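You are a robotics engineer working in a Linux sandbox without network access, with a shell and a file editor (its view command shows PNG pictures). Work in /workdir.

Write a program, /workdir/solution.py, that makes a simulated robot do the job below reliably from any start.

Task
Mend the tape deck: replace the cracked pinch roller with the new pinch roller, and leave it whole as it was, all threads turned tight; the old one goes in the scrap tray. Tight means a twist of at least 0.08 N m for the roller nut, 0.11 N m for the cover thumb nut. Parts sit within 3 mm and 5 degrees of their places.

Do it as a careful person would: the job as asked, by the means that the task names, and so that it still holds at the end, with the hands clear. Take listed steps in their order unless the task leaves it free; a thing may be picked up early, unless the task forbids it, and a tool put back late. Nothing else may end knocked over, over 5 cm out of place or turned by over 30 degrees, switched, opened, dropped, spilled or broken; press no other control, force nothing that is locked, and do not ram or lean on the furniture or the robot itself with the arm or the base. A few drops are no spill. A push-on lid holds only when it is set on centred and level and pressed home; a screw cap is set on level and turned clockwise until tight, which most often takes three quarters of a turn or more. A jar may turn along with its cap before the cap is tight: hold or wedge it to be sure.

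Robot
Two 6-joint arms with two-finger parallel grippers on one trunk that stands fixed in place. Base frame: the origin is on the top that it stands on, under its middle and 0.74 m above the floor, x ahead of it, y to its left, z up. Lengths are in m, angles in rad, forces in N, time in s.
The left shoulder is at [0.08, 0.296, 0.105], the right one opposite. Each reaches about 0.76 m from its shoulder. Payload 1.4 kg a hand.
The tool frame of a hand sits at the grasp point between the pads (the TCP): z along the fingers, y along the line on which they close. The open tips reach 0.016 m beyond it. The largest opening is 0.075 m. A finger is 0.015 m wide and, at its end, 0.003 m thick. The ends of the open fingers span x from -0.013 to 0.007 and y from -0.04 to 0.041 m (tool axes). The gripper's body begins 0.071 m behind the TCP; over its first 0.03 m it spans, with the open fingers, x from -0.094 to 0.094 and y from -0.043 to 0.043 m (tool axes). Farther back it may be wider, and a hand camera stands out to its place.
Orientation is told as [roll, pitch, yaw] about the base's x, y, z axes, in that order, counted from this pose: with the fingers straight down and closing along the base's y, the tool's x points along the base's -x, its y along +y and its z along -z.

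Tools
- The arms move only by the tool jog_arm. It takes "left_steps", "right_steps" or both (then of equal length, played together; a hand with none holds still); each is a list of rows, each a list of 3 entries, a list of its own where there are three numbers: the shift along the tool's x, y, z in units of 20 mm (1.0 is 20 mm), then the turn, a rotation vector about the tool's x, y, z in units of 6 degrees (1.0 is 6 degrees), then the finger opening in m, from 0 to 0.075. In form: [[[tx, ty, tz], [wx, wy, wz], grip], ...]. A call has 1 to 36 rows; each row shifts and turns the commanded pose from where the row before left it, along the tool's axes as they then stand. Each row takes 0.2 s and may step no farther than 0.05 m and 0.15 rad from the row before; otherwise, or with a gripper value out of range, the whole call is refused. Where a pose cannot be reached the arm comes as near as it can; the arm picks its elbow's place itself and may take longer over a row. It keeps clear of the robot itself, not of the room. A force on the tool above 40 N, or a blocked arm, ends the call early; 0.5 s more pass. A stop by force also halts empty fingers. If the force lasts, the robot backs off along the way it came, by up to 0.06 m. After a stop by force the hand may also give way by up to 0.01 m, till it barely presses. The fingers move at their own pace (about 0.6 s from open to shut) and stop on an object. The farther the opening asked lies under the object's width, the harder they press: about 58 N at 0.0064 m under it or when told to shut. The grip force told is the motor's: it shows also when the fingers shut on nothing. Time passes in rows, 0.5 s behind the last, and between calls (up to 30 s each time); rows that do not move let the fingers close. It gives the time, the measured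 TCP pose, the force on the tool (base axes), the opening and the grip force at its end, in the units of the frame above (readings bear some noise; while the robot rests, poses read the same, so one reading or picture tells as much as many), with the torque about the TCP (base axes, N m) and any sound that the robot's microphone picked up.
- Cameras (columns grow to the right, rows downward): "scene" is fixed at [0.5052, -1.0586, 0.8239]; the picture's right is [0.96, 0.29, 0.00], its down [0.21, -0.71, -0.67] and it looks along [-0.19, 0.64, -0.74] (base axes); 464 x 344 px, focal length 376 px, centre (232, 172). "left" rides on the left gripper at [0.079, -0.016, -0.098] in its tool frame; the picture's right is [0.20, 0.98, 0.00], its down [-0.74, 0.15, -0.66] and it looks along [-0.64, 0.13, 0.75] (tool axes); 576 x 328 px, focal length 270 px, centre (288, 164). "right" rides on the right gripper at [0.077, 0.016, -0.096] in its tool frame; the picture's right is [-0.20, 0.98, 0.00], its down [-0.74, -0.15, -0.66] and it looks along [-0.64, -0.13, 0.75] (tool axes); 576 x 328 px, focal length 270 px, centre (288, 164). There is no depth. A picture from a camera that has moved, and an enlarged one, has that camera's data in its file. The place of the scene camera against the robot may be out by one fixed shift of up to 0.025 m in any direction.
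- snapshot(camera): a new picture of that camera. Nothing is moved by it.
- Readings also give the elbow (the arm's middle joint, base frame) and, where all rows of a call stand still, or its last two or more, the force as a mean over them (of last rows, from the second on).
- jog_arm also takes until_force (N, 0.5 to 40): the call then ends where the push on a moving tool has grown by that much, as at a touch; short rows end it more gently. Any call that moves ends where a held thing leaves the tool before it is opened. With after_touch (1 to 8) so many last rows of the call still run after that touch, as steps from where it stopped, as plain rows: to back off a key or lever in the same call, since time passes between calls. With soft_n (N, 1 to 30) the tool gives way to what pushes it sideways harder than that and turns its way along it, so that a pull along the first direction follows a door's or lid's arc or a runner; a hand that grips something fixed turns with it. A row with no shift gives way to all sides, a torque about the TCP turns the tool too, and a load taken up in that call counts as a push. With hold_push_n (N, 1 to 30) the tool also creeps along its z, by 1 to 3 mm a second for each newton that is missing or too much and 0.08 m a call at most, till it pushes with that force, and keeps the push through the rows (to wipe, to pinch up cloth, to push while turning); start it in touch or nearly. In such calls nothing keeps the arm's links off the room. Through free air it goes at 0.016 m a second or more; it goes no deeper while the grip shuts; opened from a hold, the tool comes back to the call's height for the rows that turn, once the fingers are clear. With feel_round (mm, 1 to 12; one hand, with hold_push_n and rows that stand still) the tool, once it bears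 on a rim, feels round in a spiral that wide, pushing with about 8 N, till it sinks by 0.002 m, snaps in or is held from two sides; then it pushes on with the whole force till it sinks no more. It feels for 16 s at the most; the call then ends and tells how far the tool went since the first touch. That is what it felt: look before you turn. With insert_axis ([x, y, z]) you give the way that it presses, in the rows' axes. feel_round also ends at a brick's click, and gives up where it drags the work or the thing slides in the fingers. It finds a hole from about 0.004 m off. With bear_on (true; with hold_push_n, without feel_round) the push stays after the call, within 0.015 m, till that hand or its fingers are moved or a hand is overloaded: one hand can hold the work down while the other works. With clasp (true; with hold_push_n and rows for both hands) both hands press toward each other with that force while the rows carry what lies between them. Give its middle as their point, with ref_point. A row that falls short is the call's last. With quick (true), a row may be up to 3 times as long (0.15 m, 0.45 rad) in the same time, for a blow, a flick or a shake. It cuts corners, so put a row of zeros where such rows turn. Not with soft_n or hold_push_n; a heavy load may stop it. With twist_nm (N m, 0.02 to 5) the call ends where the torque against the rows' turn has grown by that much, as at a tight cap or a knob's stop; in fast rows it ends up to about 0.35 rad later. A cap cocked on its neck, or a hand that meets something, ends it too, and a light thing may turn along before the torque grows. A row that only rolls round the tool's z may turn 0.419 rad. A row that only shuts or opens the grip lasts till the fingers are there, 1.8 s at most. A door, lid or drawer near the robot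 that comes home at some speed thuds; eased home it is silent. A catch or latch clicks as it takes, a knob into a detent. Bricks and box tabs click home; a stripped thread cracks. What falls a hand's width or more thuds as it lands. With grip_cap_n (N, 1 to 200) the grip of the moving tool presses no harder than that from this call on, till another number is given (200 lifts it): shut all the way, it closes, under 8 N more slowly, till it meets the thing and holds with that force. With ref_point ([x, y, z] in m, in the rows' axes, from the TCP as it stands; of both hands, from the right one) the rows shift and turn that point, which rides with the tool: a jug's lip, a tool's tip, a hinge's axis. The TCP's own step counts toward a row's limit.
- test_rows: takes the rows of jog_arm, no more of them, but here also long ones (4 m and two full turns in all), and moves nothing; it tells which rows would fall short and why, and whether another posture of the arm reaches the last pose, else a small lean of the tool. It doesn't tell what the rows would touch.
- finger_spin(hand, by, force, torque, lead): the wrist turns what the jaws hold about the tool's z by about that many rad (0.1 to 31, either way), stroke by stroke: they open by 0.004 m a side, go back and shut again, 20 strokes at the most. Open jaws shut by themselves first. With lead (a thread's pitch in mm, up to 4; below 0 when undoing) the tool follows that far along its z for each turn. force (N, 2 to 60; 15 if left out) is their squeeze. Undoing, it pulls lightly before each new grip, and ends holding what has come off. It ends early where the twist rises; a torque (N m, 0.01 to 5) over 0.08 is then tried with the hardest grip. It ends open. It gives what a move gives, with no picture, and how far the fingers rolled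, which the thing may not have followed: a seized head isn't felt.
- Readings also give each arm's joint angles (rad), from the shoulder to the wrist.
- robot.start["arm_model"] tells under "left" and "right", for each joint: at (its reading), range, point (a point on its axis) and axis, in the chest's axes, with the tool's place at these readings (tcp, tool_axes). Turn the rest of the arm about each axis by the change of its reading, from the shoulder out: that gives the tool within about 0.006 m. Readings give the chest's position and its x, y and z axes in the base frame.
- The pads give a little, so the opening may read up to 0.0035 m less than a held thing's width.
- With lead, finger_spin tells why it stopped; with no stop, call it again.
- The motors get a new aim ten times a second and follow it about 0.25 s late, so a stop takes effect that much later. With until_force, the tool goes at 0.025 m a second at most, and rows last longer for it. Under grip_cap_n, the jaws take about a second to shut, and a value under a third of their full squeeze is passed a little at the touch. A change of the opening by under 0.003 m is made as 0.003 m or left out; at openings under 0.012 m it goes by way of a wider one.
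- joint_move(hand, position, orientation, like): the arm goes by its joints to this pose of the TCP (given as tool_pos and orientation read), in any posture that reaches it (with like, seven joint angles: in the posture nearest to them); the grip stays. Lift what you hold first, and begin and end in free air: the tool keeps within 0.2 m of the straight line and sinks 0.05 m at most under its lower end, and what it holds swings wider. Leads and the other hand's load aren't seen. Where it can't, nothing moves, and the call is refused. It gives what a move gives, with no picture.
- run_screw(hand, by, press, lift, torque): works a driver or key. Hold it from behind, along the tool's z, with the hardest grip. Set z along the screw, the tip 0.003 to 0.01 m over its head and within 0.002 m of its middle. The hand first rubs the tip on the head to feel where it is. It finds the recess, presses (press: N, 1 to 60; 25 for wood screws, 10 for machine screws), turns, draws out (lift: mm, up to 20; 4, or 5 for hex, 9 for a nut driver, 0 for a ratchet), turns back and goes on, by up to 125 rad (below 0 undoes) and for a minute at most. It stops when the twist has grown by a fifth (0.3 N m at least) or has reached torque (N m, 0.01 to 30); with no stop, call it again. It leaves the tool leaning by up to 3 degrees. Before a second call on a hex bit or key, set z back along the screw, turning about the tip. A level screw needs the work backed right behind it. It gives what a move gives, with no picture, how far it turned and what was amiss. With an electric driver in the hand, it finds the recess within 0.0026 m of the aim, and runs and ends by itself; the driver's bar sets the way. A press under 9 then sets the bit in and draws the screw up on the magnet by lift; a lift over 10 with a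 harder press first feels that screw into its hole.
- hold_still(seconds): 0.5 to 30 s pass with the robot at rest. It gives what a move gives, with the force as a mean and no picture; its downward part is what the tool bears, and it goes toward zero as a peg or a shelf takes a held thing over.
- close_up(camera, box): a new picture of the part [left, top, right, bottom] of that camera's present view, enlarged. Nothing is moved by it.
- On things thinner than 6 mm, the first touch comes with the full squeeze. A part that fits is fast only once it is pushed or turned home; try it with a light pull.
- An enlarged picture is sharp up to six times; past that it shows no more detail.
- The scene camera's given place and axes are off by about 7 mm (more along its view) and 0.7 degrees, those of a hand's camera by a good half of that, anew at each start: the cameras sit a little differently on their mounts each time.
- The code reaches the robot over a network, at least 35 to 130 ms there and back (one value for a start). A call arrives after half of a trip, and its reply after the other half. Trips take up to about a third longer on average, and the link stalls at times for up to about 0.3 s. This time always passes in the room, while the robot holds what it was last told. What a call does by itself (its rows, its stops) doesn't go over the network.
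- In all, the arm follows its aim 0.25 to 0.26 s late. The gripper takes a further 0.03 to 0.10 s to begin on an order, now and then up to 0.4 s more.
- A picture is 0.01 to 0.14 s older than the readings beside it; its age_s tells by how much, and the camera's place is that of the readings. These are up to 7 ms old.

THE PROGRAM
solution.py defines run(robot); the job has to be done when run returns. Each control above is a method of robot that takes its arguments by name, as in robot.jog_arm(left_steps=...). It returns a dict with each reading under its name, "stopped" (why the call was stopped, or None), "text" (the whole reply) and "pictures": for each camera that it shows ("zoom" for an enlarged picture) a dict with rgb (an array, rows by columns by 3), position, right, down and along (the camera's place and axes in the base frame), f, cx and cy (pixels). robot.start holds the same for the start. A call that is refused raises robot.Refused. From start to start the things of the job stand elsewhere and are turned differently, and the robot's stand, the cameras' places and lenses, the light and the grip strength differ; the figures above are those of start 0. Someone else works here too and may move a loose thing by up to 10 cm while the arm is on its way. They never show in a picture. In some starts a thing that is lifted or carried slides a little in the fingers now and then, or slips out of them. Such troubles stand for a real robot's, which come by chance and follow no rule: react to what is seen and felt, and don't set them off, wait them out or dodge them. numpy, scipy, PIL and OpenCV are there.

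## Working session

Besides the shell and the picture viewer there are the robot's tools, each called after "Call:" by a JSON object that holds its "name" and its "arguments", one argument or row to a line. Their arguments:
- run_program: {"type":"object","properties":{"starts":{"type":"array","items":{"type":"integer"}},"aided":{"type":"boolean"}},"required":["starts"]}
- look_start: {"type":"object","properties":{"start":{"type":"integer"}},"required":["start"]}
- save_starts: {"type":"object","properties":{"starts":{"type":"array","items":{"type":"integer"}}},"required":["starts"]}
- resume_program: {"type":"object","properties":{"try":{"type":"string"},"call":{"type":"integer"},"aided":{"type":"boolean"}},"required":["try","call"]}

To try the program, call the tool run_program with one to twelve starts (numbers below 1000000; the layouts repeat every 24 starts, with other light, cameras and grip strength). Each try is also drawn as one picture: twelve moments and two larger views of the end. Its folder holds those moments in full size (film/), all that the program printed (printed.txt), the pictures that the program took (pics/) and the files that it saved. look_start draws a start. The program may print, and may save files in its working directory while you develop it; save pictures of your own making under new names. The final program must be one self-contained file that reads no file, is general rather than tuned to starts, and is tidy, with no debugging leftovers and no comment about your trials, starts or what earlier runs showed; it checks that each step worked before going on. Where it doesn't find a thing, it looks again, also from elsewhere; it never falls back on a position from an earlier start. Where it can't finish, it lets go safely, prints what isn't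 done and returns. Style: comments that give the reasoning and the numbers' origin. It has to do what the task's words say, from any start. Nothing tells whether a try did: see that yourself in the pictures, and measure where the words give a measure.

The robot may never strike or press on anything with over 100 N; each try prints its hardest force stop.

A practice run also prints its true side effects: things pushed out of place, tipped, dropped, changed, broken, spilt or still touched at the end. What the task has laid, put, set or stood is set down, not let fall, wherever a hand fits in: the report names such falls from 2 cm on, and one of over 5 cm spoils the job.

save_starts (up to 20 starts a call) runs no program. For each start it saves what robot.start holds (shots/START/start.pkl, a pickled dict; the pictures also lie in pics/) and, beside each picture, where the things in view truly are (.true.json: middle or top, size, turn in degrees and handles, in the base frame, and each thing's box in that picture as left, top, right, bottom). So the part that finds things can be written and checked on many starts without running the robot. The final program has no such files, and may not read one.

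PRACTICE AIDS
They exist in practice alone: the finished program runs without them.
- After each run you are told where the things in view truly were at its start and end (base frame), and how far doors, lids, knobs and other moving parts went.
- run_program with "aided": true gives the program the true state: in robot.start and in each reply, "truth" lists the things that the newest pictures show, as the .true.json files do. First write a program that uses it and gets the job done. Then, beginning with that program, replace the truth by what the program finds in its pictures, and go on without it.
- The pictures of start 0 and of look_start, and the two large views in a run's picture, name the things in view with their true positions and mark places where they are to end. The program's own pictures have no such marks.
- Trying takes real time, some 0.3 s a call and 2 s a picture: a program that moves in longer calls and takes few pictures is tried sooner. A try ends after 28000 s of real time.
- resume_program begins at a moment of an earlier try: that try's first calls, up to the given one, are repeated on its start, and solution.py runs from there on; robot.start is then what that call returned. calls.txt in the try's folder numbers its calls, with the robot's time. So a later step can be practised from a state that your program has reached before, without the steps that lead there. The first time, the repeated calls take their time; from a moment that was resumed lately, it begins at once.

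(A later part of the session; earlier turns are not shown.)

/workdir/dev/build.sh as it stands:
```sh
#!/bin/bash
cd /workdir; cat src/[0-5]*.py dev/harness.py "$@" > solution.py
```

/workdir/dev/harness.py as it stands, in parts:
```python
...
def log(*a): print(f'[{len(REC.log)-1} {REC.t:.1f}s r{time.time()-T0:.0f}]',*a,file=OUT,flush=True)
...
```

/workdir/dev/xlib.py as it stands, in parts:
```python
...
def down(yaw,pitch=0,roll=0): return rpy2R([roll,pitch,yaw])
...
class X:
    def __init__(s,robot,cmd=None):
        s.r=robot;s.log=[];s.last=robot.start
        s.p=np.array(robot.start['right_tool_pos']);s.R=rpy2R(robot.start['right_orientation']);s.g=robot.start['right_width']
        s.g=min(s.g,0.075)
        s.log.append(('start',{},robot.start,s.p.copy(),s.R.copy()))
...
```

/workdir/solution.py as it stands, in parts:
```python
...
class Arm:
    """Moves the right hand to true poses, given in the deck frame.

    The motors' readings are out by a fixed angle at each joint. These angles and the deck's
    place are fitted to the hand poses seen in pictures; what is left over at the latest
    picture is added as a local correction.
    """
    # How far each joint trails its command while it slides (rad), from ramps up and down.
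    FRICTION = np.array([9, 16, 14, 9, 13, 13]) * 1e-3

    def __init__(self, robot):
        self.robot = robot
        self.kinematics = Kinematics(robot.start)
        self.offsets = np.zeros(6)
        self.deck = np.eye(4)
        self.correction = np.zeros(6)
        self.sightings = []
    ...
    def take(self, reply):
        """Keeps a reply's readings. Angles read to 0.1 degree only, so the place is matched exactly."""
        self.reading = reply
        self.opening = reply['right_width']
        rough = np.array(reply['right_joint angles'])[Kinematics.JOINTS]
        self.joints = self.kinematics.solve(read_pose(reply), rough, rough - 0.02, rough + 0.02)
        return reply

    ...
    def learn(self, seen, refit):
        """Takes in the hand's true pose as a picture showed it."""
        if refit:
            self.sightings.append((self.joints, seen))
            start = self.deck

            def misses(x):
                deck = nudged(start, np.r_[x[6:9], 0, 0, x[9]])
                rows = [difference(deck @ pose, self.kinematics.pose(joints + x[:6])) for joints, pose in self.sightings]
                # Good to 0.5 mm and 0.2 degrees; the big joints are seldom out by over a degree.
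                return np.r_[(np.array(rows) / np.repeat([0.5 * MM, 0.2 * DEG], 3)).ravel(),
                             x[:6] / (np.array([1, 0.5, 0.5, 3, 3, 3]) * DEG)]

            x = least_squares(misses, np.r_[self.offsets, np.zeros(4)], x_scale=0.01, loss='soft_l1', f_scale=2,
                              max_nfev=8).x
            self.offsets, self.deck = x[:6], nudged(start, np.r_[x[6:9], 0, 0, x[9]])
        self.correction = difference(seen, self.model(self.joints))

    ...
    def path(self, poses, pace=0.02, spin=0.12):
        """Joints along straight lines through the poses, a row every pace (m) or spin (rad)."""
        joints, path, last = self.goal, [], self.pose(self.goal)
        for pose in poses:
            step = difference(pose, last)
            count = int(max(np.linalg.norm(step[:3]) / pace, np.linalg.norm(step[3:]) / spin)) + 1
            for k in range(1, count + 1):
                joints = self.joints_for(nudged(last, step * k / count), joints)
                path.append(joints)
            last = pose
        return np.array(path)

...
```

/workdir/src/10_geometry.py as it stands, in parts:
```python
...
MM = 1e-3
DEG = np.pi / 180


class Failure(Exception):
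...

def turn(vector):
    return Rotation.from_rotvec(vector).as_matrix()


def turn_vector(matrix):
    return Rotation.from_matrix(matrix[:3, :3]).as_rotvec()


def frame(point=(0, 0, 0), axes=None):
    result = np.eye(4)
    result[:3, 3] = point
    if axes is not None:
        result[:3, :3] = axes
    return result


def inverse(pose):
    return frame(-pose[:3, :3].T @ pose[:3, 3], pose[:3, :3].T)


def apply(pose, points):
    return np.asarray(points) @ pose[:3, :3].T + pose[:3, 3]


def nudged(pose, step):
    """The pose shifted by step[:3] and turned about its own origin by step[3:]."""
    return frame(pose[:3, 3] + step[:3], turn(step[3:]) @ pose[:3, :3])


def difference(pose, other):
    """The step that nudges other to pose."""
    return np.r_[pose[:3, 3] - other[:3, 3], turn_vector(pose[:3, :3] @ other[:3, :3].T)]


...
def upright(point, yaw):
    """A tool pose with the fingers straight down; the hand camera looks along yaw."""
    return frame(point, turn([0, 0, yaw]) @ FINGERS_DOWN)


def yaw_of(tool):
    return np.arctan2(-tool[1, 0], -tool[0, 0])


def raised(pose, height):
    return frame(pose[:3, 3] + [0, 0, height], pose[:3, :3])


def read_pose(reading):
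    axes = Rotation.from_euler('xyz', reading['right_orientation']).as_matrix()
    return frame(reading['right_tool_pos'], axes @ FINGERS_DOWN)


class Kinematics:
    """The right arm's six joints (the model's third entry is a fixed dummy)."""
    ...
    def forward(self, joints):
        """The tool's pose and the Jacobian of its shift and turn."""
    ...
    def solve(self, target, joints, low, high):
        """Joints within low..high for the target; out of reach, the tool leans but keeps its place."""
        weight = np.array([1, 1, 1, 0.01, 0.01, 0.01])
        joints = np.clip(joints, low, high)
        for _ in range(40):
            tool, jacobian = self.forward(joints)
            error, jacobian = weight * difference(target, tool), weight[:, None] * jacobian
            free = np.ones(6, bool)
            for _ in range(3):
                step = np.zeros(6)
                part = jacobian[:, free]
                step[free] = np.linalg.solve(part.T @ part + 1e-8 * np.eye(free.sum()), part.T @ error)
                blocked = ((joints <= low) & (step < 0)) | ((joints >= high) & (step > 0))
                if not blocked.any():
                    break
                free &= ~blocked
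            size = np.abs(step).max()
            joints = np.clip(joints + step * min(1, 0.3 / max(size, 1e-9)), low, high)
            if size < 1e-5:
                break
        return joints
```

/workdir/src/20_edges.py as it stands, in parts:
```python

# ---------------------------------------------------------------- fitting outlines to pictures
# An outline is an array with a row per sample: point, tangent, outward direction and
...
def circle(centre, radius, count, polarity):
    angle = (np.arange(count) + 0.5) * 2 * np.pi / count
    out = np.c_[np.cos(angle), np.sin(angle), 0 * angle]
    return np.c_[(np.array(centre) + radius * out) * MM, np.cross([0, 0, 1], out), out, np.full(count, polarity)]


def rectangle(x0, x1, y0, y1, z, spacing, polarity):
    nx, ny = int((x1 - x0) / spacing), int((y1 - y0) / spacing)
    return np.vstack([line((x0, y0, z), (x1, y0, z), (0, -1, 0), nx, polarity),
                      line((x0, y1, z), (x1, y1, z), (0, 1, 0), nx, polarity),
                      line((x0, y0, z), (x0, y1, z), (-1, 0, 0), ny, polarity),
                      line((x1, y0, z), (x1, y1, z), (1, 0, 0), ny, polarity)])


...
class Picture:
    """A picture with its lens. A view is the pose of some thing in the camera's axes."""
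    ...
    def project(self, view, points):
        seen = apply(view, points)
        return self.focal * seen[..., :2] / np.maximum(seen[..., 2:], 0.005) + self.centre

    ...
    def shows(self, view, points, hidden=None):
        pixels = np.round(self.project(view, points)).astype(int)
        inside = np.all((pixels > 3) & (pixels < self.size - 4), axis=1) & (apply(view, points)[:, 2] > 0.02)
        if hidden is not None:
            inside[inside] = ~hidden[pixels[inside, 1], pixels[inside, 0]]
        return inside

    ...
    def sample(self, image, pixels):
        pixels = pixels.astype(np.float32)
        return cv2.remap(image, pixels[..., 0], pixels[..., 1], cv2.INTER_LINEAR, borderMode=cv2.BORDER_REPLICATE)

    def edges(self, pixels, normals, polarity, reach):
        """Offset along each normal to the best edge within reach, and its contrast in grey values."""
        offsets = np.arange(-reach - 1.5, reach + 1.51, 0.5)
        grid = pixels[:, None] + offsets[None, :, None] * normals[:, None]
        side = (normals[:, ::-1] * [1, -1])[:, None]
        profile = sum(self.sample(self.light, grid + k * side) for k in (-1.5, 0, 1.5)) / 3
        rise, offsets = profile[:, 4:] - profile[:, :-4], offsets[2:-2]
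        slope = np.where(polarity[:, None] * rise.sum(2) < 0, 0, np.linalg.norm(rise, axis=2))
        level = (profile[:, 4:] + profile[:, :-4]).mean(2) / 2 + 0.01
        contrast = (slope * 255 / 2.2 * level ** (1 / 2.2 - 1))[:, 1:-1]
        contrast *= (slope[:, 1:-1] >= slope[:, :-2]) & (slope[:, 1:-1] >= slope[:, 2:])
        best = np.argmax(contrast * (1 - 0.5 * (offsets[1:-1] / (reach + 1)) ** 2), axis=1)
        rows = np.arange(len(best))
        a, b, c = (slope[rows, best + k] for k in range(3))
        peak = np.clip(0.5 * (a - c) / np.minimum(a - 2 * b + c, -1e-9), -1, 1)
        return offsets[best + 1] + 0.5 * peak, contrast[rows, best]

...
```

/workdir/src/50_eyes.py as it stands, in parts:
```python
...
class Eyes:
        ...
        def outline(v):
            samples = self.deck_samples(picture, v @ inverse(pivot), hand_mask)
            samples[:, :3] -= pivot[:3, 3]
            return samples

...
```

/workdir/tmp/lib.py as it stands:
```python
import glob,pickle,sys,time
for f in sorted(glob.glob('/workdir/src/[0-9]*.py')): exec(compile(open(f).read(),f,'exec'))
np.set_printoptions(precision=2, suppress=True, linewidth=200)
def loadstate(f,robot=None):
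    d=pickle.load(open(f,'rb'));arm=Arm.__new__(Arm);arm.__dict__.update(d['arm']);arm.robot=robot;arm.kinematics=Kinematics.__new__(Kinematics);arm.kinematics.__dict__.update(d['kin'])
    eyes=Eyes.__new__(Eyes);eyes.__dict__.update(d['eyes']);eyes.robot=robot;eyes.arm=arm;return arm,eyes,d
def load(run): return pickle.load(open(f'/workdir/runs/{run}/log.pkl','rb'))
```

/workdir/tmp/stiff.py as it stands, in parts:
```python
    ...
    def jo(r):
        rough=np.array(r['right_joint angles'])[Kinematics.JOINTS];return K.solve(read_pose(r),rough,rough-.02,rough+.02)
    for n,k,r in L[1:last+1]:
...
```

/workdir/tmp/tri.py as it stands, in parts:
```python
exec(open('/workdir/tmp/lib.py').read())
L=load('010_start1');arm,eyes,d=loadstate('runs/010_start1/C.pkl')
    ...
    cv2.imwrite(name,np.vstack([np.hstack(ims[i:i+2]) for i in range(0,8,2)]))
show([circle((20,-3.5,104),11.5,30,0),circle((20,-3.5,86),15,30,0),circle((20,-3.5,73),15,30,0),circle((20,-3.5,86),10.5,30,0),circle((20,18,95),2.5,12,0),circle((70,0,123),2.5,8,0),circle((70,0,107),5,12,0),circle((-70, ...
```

```bash
cd /workdir
cat > src/40_arm.py <<'E'


# ---------------------------------------------------------------- the arm

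class Arm:
    """Moves the right hand to true poses, given in the deck frame.

    The motors' readings are out by a fixed angle at each joint. These angles and the deck's
    place are fitted to the hand poses seen in pictures; what is left over at the latest
    picture is added as a local correction.
    """
    ROW = 0.2
    # The soft wrist joints follow their command this much later than the big ones (s).
    DELAY = np.array([0, 0, 0, 0.14, 0.14, 0.14])
    # Room at the joints' ends for the command to lead the joint; the elbow is never stretched.
    MARGIN = np.array([0.035, 0.035, 0.3, 0.035, 0.035, 0.035])

    def __init__(self, robot):
        self.robot = robot
        self.kinematics = Kinematics(robot.start)
        self.offsets = np.zeros(6)
        self.deck = np.eye(4)
        self.correction = np.zeros(6)
        self.sightings = []
        self.take(robot.start)
        self.command = self.joints.copy()
        self.goal = self.joints.copy()
        self.grip = min(self.opening, WIDE)

    def take(self, reply):
        """Keeps a reply's readings. Angles read to 0.1 degree only, so the place is matched exactly."""
        self.reading = reply
        self.opening = reply['right_width']
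        rough = np.array(reply['right_joint angles'])[Kinematics.JOINTS]
        self.joints = self.kinematics.solve(read_pose(reply), rough, rough - 0.02, rough + 0.02)
        return reply

    def model(self, joints):
        return inverse(self.deck) @ self.kinematics.pose(joints + self.offsets)

    def pose(self, joints=None):
        return nudged(self.model(self.joints if joints is None else joints), self.correction)

    def joints_for(self, pose, near=None):
        low, high = self.kinematics.low + self.MARGIN, self.kinematics.high - self.MARGIN
        near = self.goal if near is None else near
        target = self.deck @ nudged(pose, -self.correction)
        shifted = self.kinematics.solve(target, near + self.offsets, low + self.offsets, high + self.offsets)
        return shifted - self.offsets

    def shoulder(self):
        return apply(inverse(self.deck), self.kinematics.points[0])

    def easy_yaw(self, point):
        """The yaw at which the wrist's roll is in the middle of its range: away from the shoulder."""
        away = point - self.shoulder()
        return np.arctan2(away[1], away[0])

    def roll_range(self, point):
        """The lowest and highest yaw at which the hand can stand upright on the point."""
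        ends = []
        for step in (-3 * DEG, 3 * DEG):
            yaw, joints = self.easy_yaw(point), self.goal
            while abs(yaw - self.easy_yaw(point)) < 130 * DEG:
                pose = upright(point, yaw + step)
                joints = self.joints_for(pose, joints)
                if abs(difference(self.pose(joints), pose)[5]) > 0.5 * DEG:
                    break
                yaw += step
            ends.append(yaw)
        return ends

    def friction(self):
        """How far each joint trails its command while it slides (rad), from ramps up and down.
        The shoulder's friction grows with its load, that is with the arm's reach."""
        reach = np.linalg.norm((self.pose(self.goal)[:3, 3] - self.shoulder())[:2])
        return np.array([7, 2.5 + 58 * reach, 15, 10.5, 11, 11]) * 1e-3

    def learn(self, seen, refit):
        """Takes in the hand's true pose as a picture showed it."""
        if refit:
            self.sightings.append((self.joints, seen))
            start = self.deck

            def misses(x):
                deck = nudged(start, np.r_[x[6:9], 0, 0, x[9]])
                rows = [difference(deck @ pose, self.kinematics.pose(joints + x[:6]))
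                        for joints, pose in self.sightings]
                # Good to 0.5 mm and 0.2 degrees; the big joints are seldom out by over a degree.
                return np.r_[(np.array(rows) / np.repeat([0.5 * MM, 0.2 * DEG], 3)).ravel(),
                             x[:6] / (np.array([1, 0.5, 0.5, 3, 3, 3]) * DEG)]

            x = least_squares(misses, np.r_[self.offsets, np.zeros(4)], x_scale=0.01, loss='soft_l1',
                              f_scale=2, max_nfev=8).x
            self.offsets, self.deck = x[:6], nudged(start, np.r_[x[6:9], 0, 0, x[9]])
        self.correction = difference(seen, self.model(self.joints))

    def play(self, commands, **options):
        """Sends joint commands, one a row, as relative tool steps. Tells whether all were played."""
        rows, last, longest = [], self.kinematics.pose(self.command), 0
        for joints in commands:
            self.command = np.clip(joints, self.kinematics.low + 0.004, self.kinematics.high - 0.004)
            pose = self.kinematics.pose(self.command)
            step = inverse(last) @ pose
            shift, spin = step[:3, 3], turn_vector(step)
            # A plain row may step 0.05 m and 0.15 rad, a quick one three times as far.
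            length = max(np.linalg.norm(shift) / 0.049, np.linalg.norm(spin) / 0.148)
            parts = int(length / 3) + 1
            for k in range(parts):
                rows.append([(turn(-spin * k / parts) @ shift / parts / 0.02).tolist(),
                             (spin / parts / (6 * DEG)).tolist(), float(self.grip)])
            last, longest = pose, max(longest, length)
        if longest > 1:
            options['quick'] = True
        for first in range(0, len(rows), 36):
            reply = self.take(self.robot.jog_arm(right_steps=rows[first:first + 36], **options))
            if reply['stopped'] or 'out of reach' in reply['text']:
                # The robot has put its command where the hand is, to within the friction.
                self.command, self.goal, self.adrift = self.joints.copy(), self.joints.copy(), True
                return False
        return True

    adrift = False

    def regain(self):
        """After a stop, in free air: shaking brings the joints onto the robot's true command."""
        if self.adrift:
            self.adrift = False
            sizes = np.linspace(2.8, 1.4, 10) * (-1) ** np.arange(10)
            self.play([*(self.command + size * self.friction() for size in sizes), self.command])
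            self.command, self.goal = self.joints.copy(), self.joints.copy()

    def path(self, poses, pace, spin):
        """Joints along straight lines through the poses, a row every pace (m) or spin (rad)."""
        stops = [self.pose(self.goal)]
        for pose in poses:
            rolls = [wrapped(yaw_of(p) - self.easy_yaw(p[:3, 3])) for p in (stops[-1], pose)]
            if abs(rolls[1] - rolls[0]) > 140 * DEG:        # the short way round may lead past the roll's end
                middle = (stops[-1][:3, 3] + pose[:3, 3]) / 2
                stops.append(upright(middle, self.easy_yaw(middle) + np.mean(rolls)))
            stops.append(pose)
        joints, path = self.goal, []
        for last, pose in zip(stops, stops[1:]):
            step = difference(pose, last)
            count = int(max(np.linalg.norm(step[:3]) / pace, np.linalg.norm(step[3:]) / spin)) + 1
            for k in range(1, count + 1):
                joints = self.joints_for(nudged(last, step * k / count), joints)
                path.append(joints)
        return np.array(path)

    def follow(self, path, dither=0.0, **options):
        """Runs along a joint path. Each command leads its joint by its friction and its delay;
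        a dither, in units of the friction, keeps a part from jamming on its pin."""
        self.goal = path[-1]
        friction = self.friction()
        lead = np.clip(self.command - self.joints, -friction, friction)
        path = np.vstack([self.joints, path, path[-1], path[-1]])
        commands = []
        for k in range(1, len(path) - 1):
            lead = np.clip(lead + friction * (path[k] - path[k - 1]) / 0.002, -friction, friction)
            speed = (path[k + 1] - path[k - 1]) / (2 * self.ROW)
            commands.append(path[k] + lead + self.DELAY * speed + dither * friction * (-1) ** k)
        return self.play([*commands, self.goal], **options)

    def move(self, *poses, pace=0.025, spin=0.22, **options):
        return self.follow(self.path(poses, pace, spin), **options)

    def trim(self, target, held=np.eye(4), within=0.5 * MM, yaw_within=3 * DEG):
        """Brings the held frame onto the target's place and yaw, finer than friction lets a plain
        move: a pulse of one row slides a joint by a third of what it exceeds its friction by.
        Only shoulder and wrist are pulsed; what that tilts the hand is slight."""
        used, gain, last = [1, 3, 4, 5], np.ones(4), None
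        for _ in range(10):
            pose = self.pose() @ held
            error = difference(target, pose)[[0, 1, 2, 5]]
            if np.linalg.norm(error[:2]) < within and abs(error[2]) < 1.5 * within and abs(error[3]) < yaw_within:
                return True
            error[3] *= abs(error[3]) > yaw_within / 2
            effect = np.array([difference(self.pose(self.joints + 1e-3 * axis) @ held, pose)[[0, 1, 2, 5]] / 1e-3
                               for axis in np.eye(6)[used]]).T
            wanted = np.linalg.solve(effect, error)
            if last is not None:                            # pulse harder where little came of it
                gain = np.clip(gain * np.select([wanted * last > 0.7 * last ** 2, wanted * last < -0.3 * last ** 2],
                                                [1.15, 0.87], 1), 0.7, 1.7)
            last = wanted * (np.abs(wanted) > np.array([within / 0.3, within / 0.5, within / 0.5, yaw_within / 3]))
            pulse, self.goal = np.zeros(6), self.joints.copy()
            pulse[used] = gain * (1.35 * self.friction()[used] * np.sign(last) + np.clip(2.5 * last, -0.04, 0.04))
            self.goal[used] += last
            self.play([self.joints + pulse, self.goal])
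        return False

    def sinking(self, depth):
        """The joints that lower the hand by the shoulder alone. The hand works at about the
        shoulder's height, so this is nearly straight down, and no other joint's friction errs."""
        fall = (self.pose()[2, 3] - self.pose(self.joints + [0, 1e-3, 0, 0, 0, 0])[2, 3]) / 1e-3
        return self.joints + [0, depth / fall, 0, 0, 0, 0]

    def set_grip(self, opening, **options):
        self.grip = opening
        return self.play([self.command], **options)
E
python3 - <<'E'
s=open('/workdir/src/10_geometry.py').read()
s=s.replace("DEG = np.pi / 180\n","DEG = np.pi / 180\nWIDE = 0.075        # the gripper's largest opening\n")
s=s.replace("def turn(vector):","def wrapped(angle):\n    return (angle + np.pi) % (2 * np.pi) - np.pi\n\n\ndef turn(vector):")
s=s.replace("def raised(pose","def level(point, yaw=0.0):\n    \"\"\"The pose of a thing that stands level.\"\"\"\n    return frame(point, turn([0, 0, yaw]))\n\n\ndef raised(pose")
open('/workdir/src/10_geometry.py','w').write(s)
s=open('/workdir/src/20_edges.py').read()
s=s.replace("level = (profile","brightness = (profile").replace("* level **","* brightness **")
s+='''

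class TopView:
    """A picture redrawn as seen from above, on the level plane through centre, for searching."""

    def __init__(self, picture, view, centre, reach, cell, hidden=None):
        steps = np.arange(-reach, reach + cell / 2, cell)
        self.cell = cell
        self.points = centre + np.stack(np.meshgrid(steps, steps, [0]), -1)[:, :, 0]
        seen = picture.shows(view, self.points.reshape(-1, 3), hidden).reshape(self.points.shape[:2])
        self.seen = cv2.erode(seen.astype(np.uint8), np.ones((3, 3), np.uint8)) > 0
        pixels_a_cell = cell * picture.focal / np.linalg.norm(apply(view, centre))
        smooth = cv2.GaussianBlur(picture.rgb.astype(np.float32), (0, 0), max(0.4 * pixels_a_cell, 0.4))
        self.colour = picture.sample(smooth, picture.project(view, self.points))

    def edge_maps(self):
        """The edges' direction as a doubled angle, of about unit length wherever the colour changes."""
        colour = cv2.GaussianBlur(np.log(self.colour + 20), (0, 0), 0.8)
        dy, dx = np.gradient(colour, axis=(0, 1))
        scale = self.seen / (np.sum(dx * dx + dy * dy, axis=2) + 0.001)
        return np.dstack([np.sum(dx * dx - dy * dy, axis=2) * scale, np.sum(2 * dx * dy, axis=2) * scale])

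    def scores(self, maps, points, weights):
        """For each place, the mean of the maps at the points about it, times their weights."""
        cells = np.round(points[:, :2] / self.cell).astype(int)
        half = np.abs(cells).max()
        kernel = np.zeros((2 * half + 1, 2 * half + 1, maps.shape[2]), np.float32)
        np.add.at(kernel, (cells[:, 1] + half, cells[:, 0] + half), weights / len(points))
        return sum(cv2.filter2D(maps[..., k].astype(np.float32), -1, kernel[..., k], borderType=cv2.BORDER_CONSTANT)
                   for k in range(maps.shape[2]))

    def best(self, score_map, yaws, allowed=True):
        """The level pose, among the yaws and allowed places, where score_map(pose) is highest."""
        best = (-np.inf, None)
        for yaw in yaws:
            scores = np.where(allowed, score_map(level((0, 0, 0), yaw)), -1)
            if scores.max() > best[0]:
                best = (scores.max(), level(self.points.reshape(-1, 3)[scores.argmax()], yaw))
        return best

    def find(self, outline, yaws=(0,), allowed=True):
        """The score, 1 at the most, and the pose at which an outline lies best on the edges."""
        maps = self.edge_maps()

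        def score_map(pose):
            x, y, _ = apply(pose, outline[:, 6:9]).T
            return self.scores(maps, apply(pose, outline[:, :3]), np.c_[x * x - y * y, 2 * x * y])

        return self.best(score_map, yaws, allowed)
'''
open('/workdir/src/20_edges.py','w').write(s)
E
cat > tmp/deckfind.py <<'E'
exec(open('/workdir/tmp/lib.py').read())
import json
def deck_top():
    return np.vstack([rectangle(-181.4,181.4,-46.6,221.7,0,8,0),*[circle((88*s,138,0),43.55,48,0) for s in(-1,1)]])
for s in range(24):
    if s==16:continue
    st=pickle.load(open(f'/workdir/shots/{s}/start.pkl','rb'));T={t['name']:t for t in json.load(open(f'/workdir/shots/{s}/pics/000_scene.true.json'))['things']}
    p=Picture(st['pictures']['scene']);view=inverse(p.camera);t0=time.time()
    top=TopView(p,view,np.array([.3,-.2,.071]),.6,.005)
    sc,pose=top.find(deck_top(),np.arange(0,360,4)*DEG)
    far=np.linalg.norm(top.points-pose[:3,3],axis=2)>.04
    sc2,_=top.find(deck_top(),np.arange(0,360,4)*DEG,far)
    out=f"{s} {sc:.2f} second {sc2:.2f} err {(pose[:2,3]-T['head cover']['centre'][:2])*1e3} yaw {np.degrees(np.arctan2(pose[1,0],pose[0,0])):.0f} t {time.time()-t0:.1f}"
    if 'scrap tray' in T:
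        c=np.array(T['scrap tray']['centre']);top=TopView(p,view,c,.025,.005);col=top.colour.reshape(-1,3);out+=f" tray {np.median(col,0)} R/G p10 {np.percentile(col[:,0]/col[:,1],10):.2f}"
    top=TopView(p,view,np.array([.3,-.2,.015]),.7,.005);r=cv2.blur(top.colour,(14,14));rg=(r[...,0]/(r[...,1]+1))*top.seen
    if 'scrap tray' in T: rg[np.linalg.norm(top.points-c,axis=2)<.14]=0
    print(out,'other R/G %.2f'%rg.max())
E
python3 tmp/deckfind.py
```

```text
0 0.92 second 0.65 err [-8. 20.] yaw -44 t 3.0 tray [180.77  74.21  66.63] R/G p10 2.24 other R/G 1.63
1 0.86 second 0.62 err [-8.  5.] yaw -44 t 2.2 tray [171.77  76.86  66.71] R/G p10 2.09 other R/G 1.69
2 0.82 second 0.63 err [-8.  1.] yaw -48 t 2.4 tray [188.81  97.23  83.38] R/G p10 1.82 other R/G 1.74
3 0.84 second 0.61 err [-2. 27.] yaw -48 t 1.7 tray [139.74  52.4   42.27] R/G p10 2.47 other R/G 1.59
4 0.88 second 0.62 err [ 8. -3.] yaw -44 t 1.7 tray [172.66  75.98  65.65] R/G p10 2.12 other R/G 1.96
5 0.90 second 0.64 err [  2. -29.] yaw -44 t 1.7 other R/G 2.70
6 0.51 second 0.40 err [ 7. -5.] yaw -44 t 1.7 tray [170.21  75.61  63.04] R/G p10 2.13 other R/G 1.71
7 0.88 second 0.62 err [ 2. 10.] yaw -48 t 1.7 other R/G 2.41
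8 0.81 second 0.66 err [-3.  5.] yaw -44 t 1.7 tray [148.01  65.83  55.81] R/G p10 2.08 other R/G 2.32
9 0.78 second 0.62 err [ 2. -9.] yaw -44 t 1.7 tray [156.83  77.86  70.06] R/G p10 1.92 other R/G 1.74
10 0.88 second 0.59 err [ -3. -20.] yaw -44 t 1.7 tray [186.56  94.97  93.61] R/G p10 1.89 other R/G 1.53
11 0.80 second 0.59 err [22. -9.] yaw -44 t 1.7 tray [106.79  95.77  85.74] R/G p10 1.12 other R/G 1.63
12 0.54 second 0.38 err [ 2. 10.] yaw -44 t 1.9 tray [148.97  65.18  54.92] R/G p10 2.07 other R/G 1.52
13 0.86 second 0.66 err [-18.   6.] yaw -44 t 2.0 tray [171.6   72.73  62.33] R/G p10 2.26 other R/G 1.62
14 0.88 second 0.57 err [-7. 13.] yaw -44 t 1.7 tray [159.06  81.56  75.11] R/G p10 1.87 other R/G 1.66
15 0.89 second 0.62 err [ 9. -2.] yaw -44 t 1.5 tray [189.5   99.88  95.03] R/G p10 1.66 other R/G 1.56
17 0.81 second 0.63 err [-8. 35.] yaw -48 t 1.7 tray [180.69  69.27  54.92] R/G p10 2.49 other R/G 1.77
18 0.90 second 0.58 err [-3.  6.] yaw -44 t 2.0 other R/G 2.05
19 0.88 second 0.59 err [17. 35.] yaw -44 t 2.0 tray [169.    74.51  59.57] R/G p10 1.26 other R/G 1.78
20 0.85 second 0.68 err [17. 10.] yaw -48 t 2.6 other R/G 2.44
21 0.73 second 0.60 err [13. -3.] yaw -44 t 1.8 tray [167.32  60.78  52.26] R/G p10 2.59 other R/G 1.67
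22 0.85 second 0.55 err [2. 5.] yaw -44 t 1.8 tray [157.    63.33  51.01] R/G p10 2.25 other R/G 1.84
23 0.88 second 0.56 err [ 2. -5.] yaw -44 t 1.9 tray [172.32  84.88  68.78] R/G p10 1.86 other R/G 1.88
```

```bash
cd /workdir
python3 - <<'E'
exec(open('/workdir/tmp/lib.py').read())
import json
ims=[]
for s in (20,11,15,17,9,19):
    st=pickle.load(open(f'/workdir/shots/{s}/start.pkl','rb'));p=Picture(st['pictures']['scene']);view=inverse(p.camera)
    c=p.project(view,[.12,-.1,.08]).astype(int);im=cv2.copyMakeBorder(p.rgb[...,::-1],150,150,150,150,0)[c[1]+150-70:c[1]+150+70,c[0]+150-95:c[0]+150+95]
    im=cv2.resize((255*(im/255)**.7).astype(np.uint8),None,fx=3,fy=3,interpolation=cv2.INTER_CUBIC)
    for r in(.03,.06):
        for u in (p.project(view,circle((0,0,0),r*1e3,16,0)[:,:3])-c+[95.5,70.5])*3:cv2.circle(im,tuple(u.astype(int).tolist()),1,(0,255,0),-1)
    cv2.putText(im,str(s),(5,20),0,.7,(0,255,255),2);ims.append(im)
cv2.imwrite('tmp/m.png',np.vstack([np.hstack(ims[:3]),np.hstack(ims[3:])]))
D=inverse(frame((.2985,-.3805,0),turn([0,0,-45*DEG])))
for s in range(24):
    for f in glob.glob(f'/workdir/shots/{s}/pics/*scene.true.json'):
        T={t['name']:t for t in json.load(open(f))['things']}
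        if 'leaflet' in T:
            t=T['leaflet'];P=D@level(t['centre'],t['yaw']*DEG);print(s,(apply(P,[[-.21,-.0965,0],[.21,-.0965,0]])[:,:2]*1e3).round().astype(int).tolist(),end=' ')
E
```

```text
0 [[-228, 273], [192, 288]] 2 [[-246, 321], [171, 270]] 5 [[-226, 280], [193, 295]] 6 [[-317, 329], [100, 285]] 10 [[-305, 315], [115, 308]] 11 [[-309, 339], [105, 273]] 12 [[-249, 286], [170, 315]] 13 [[-258, 297], [159, 348]] 14 [[-245, 253], [174, 289]] 19 [[-283, 259], [137, 274]] 21 [[-304, 300], [115, 264]] 
```

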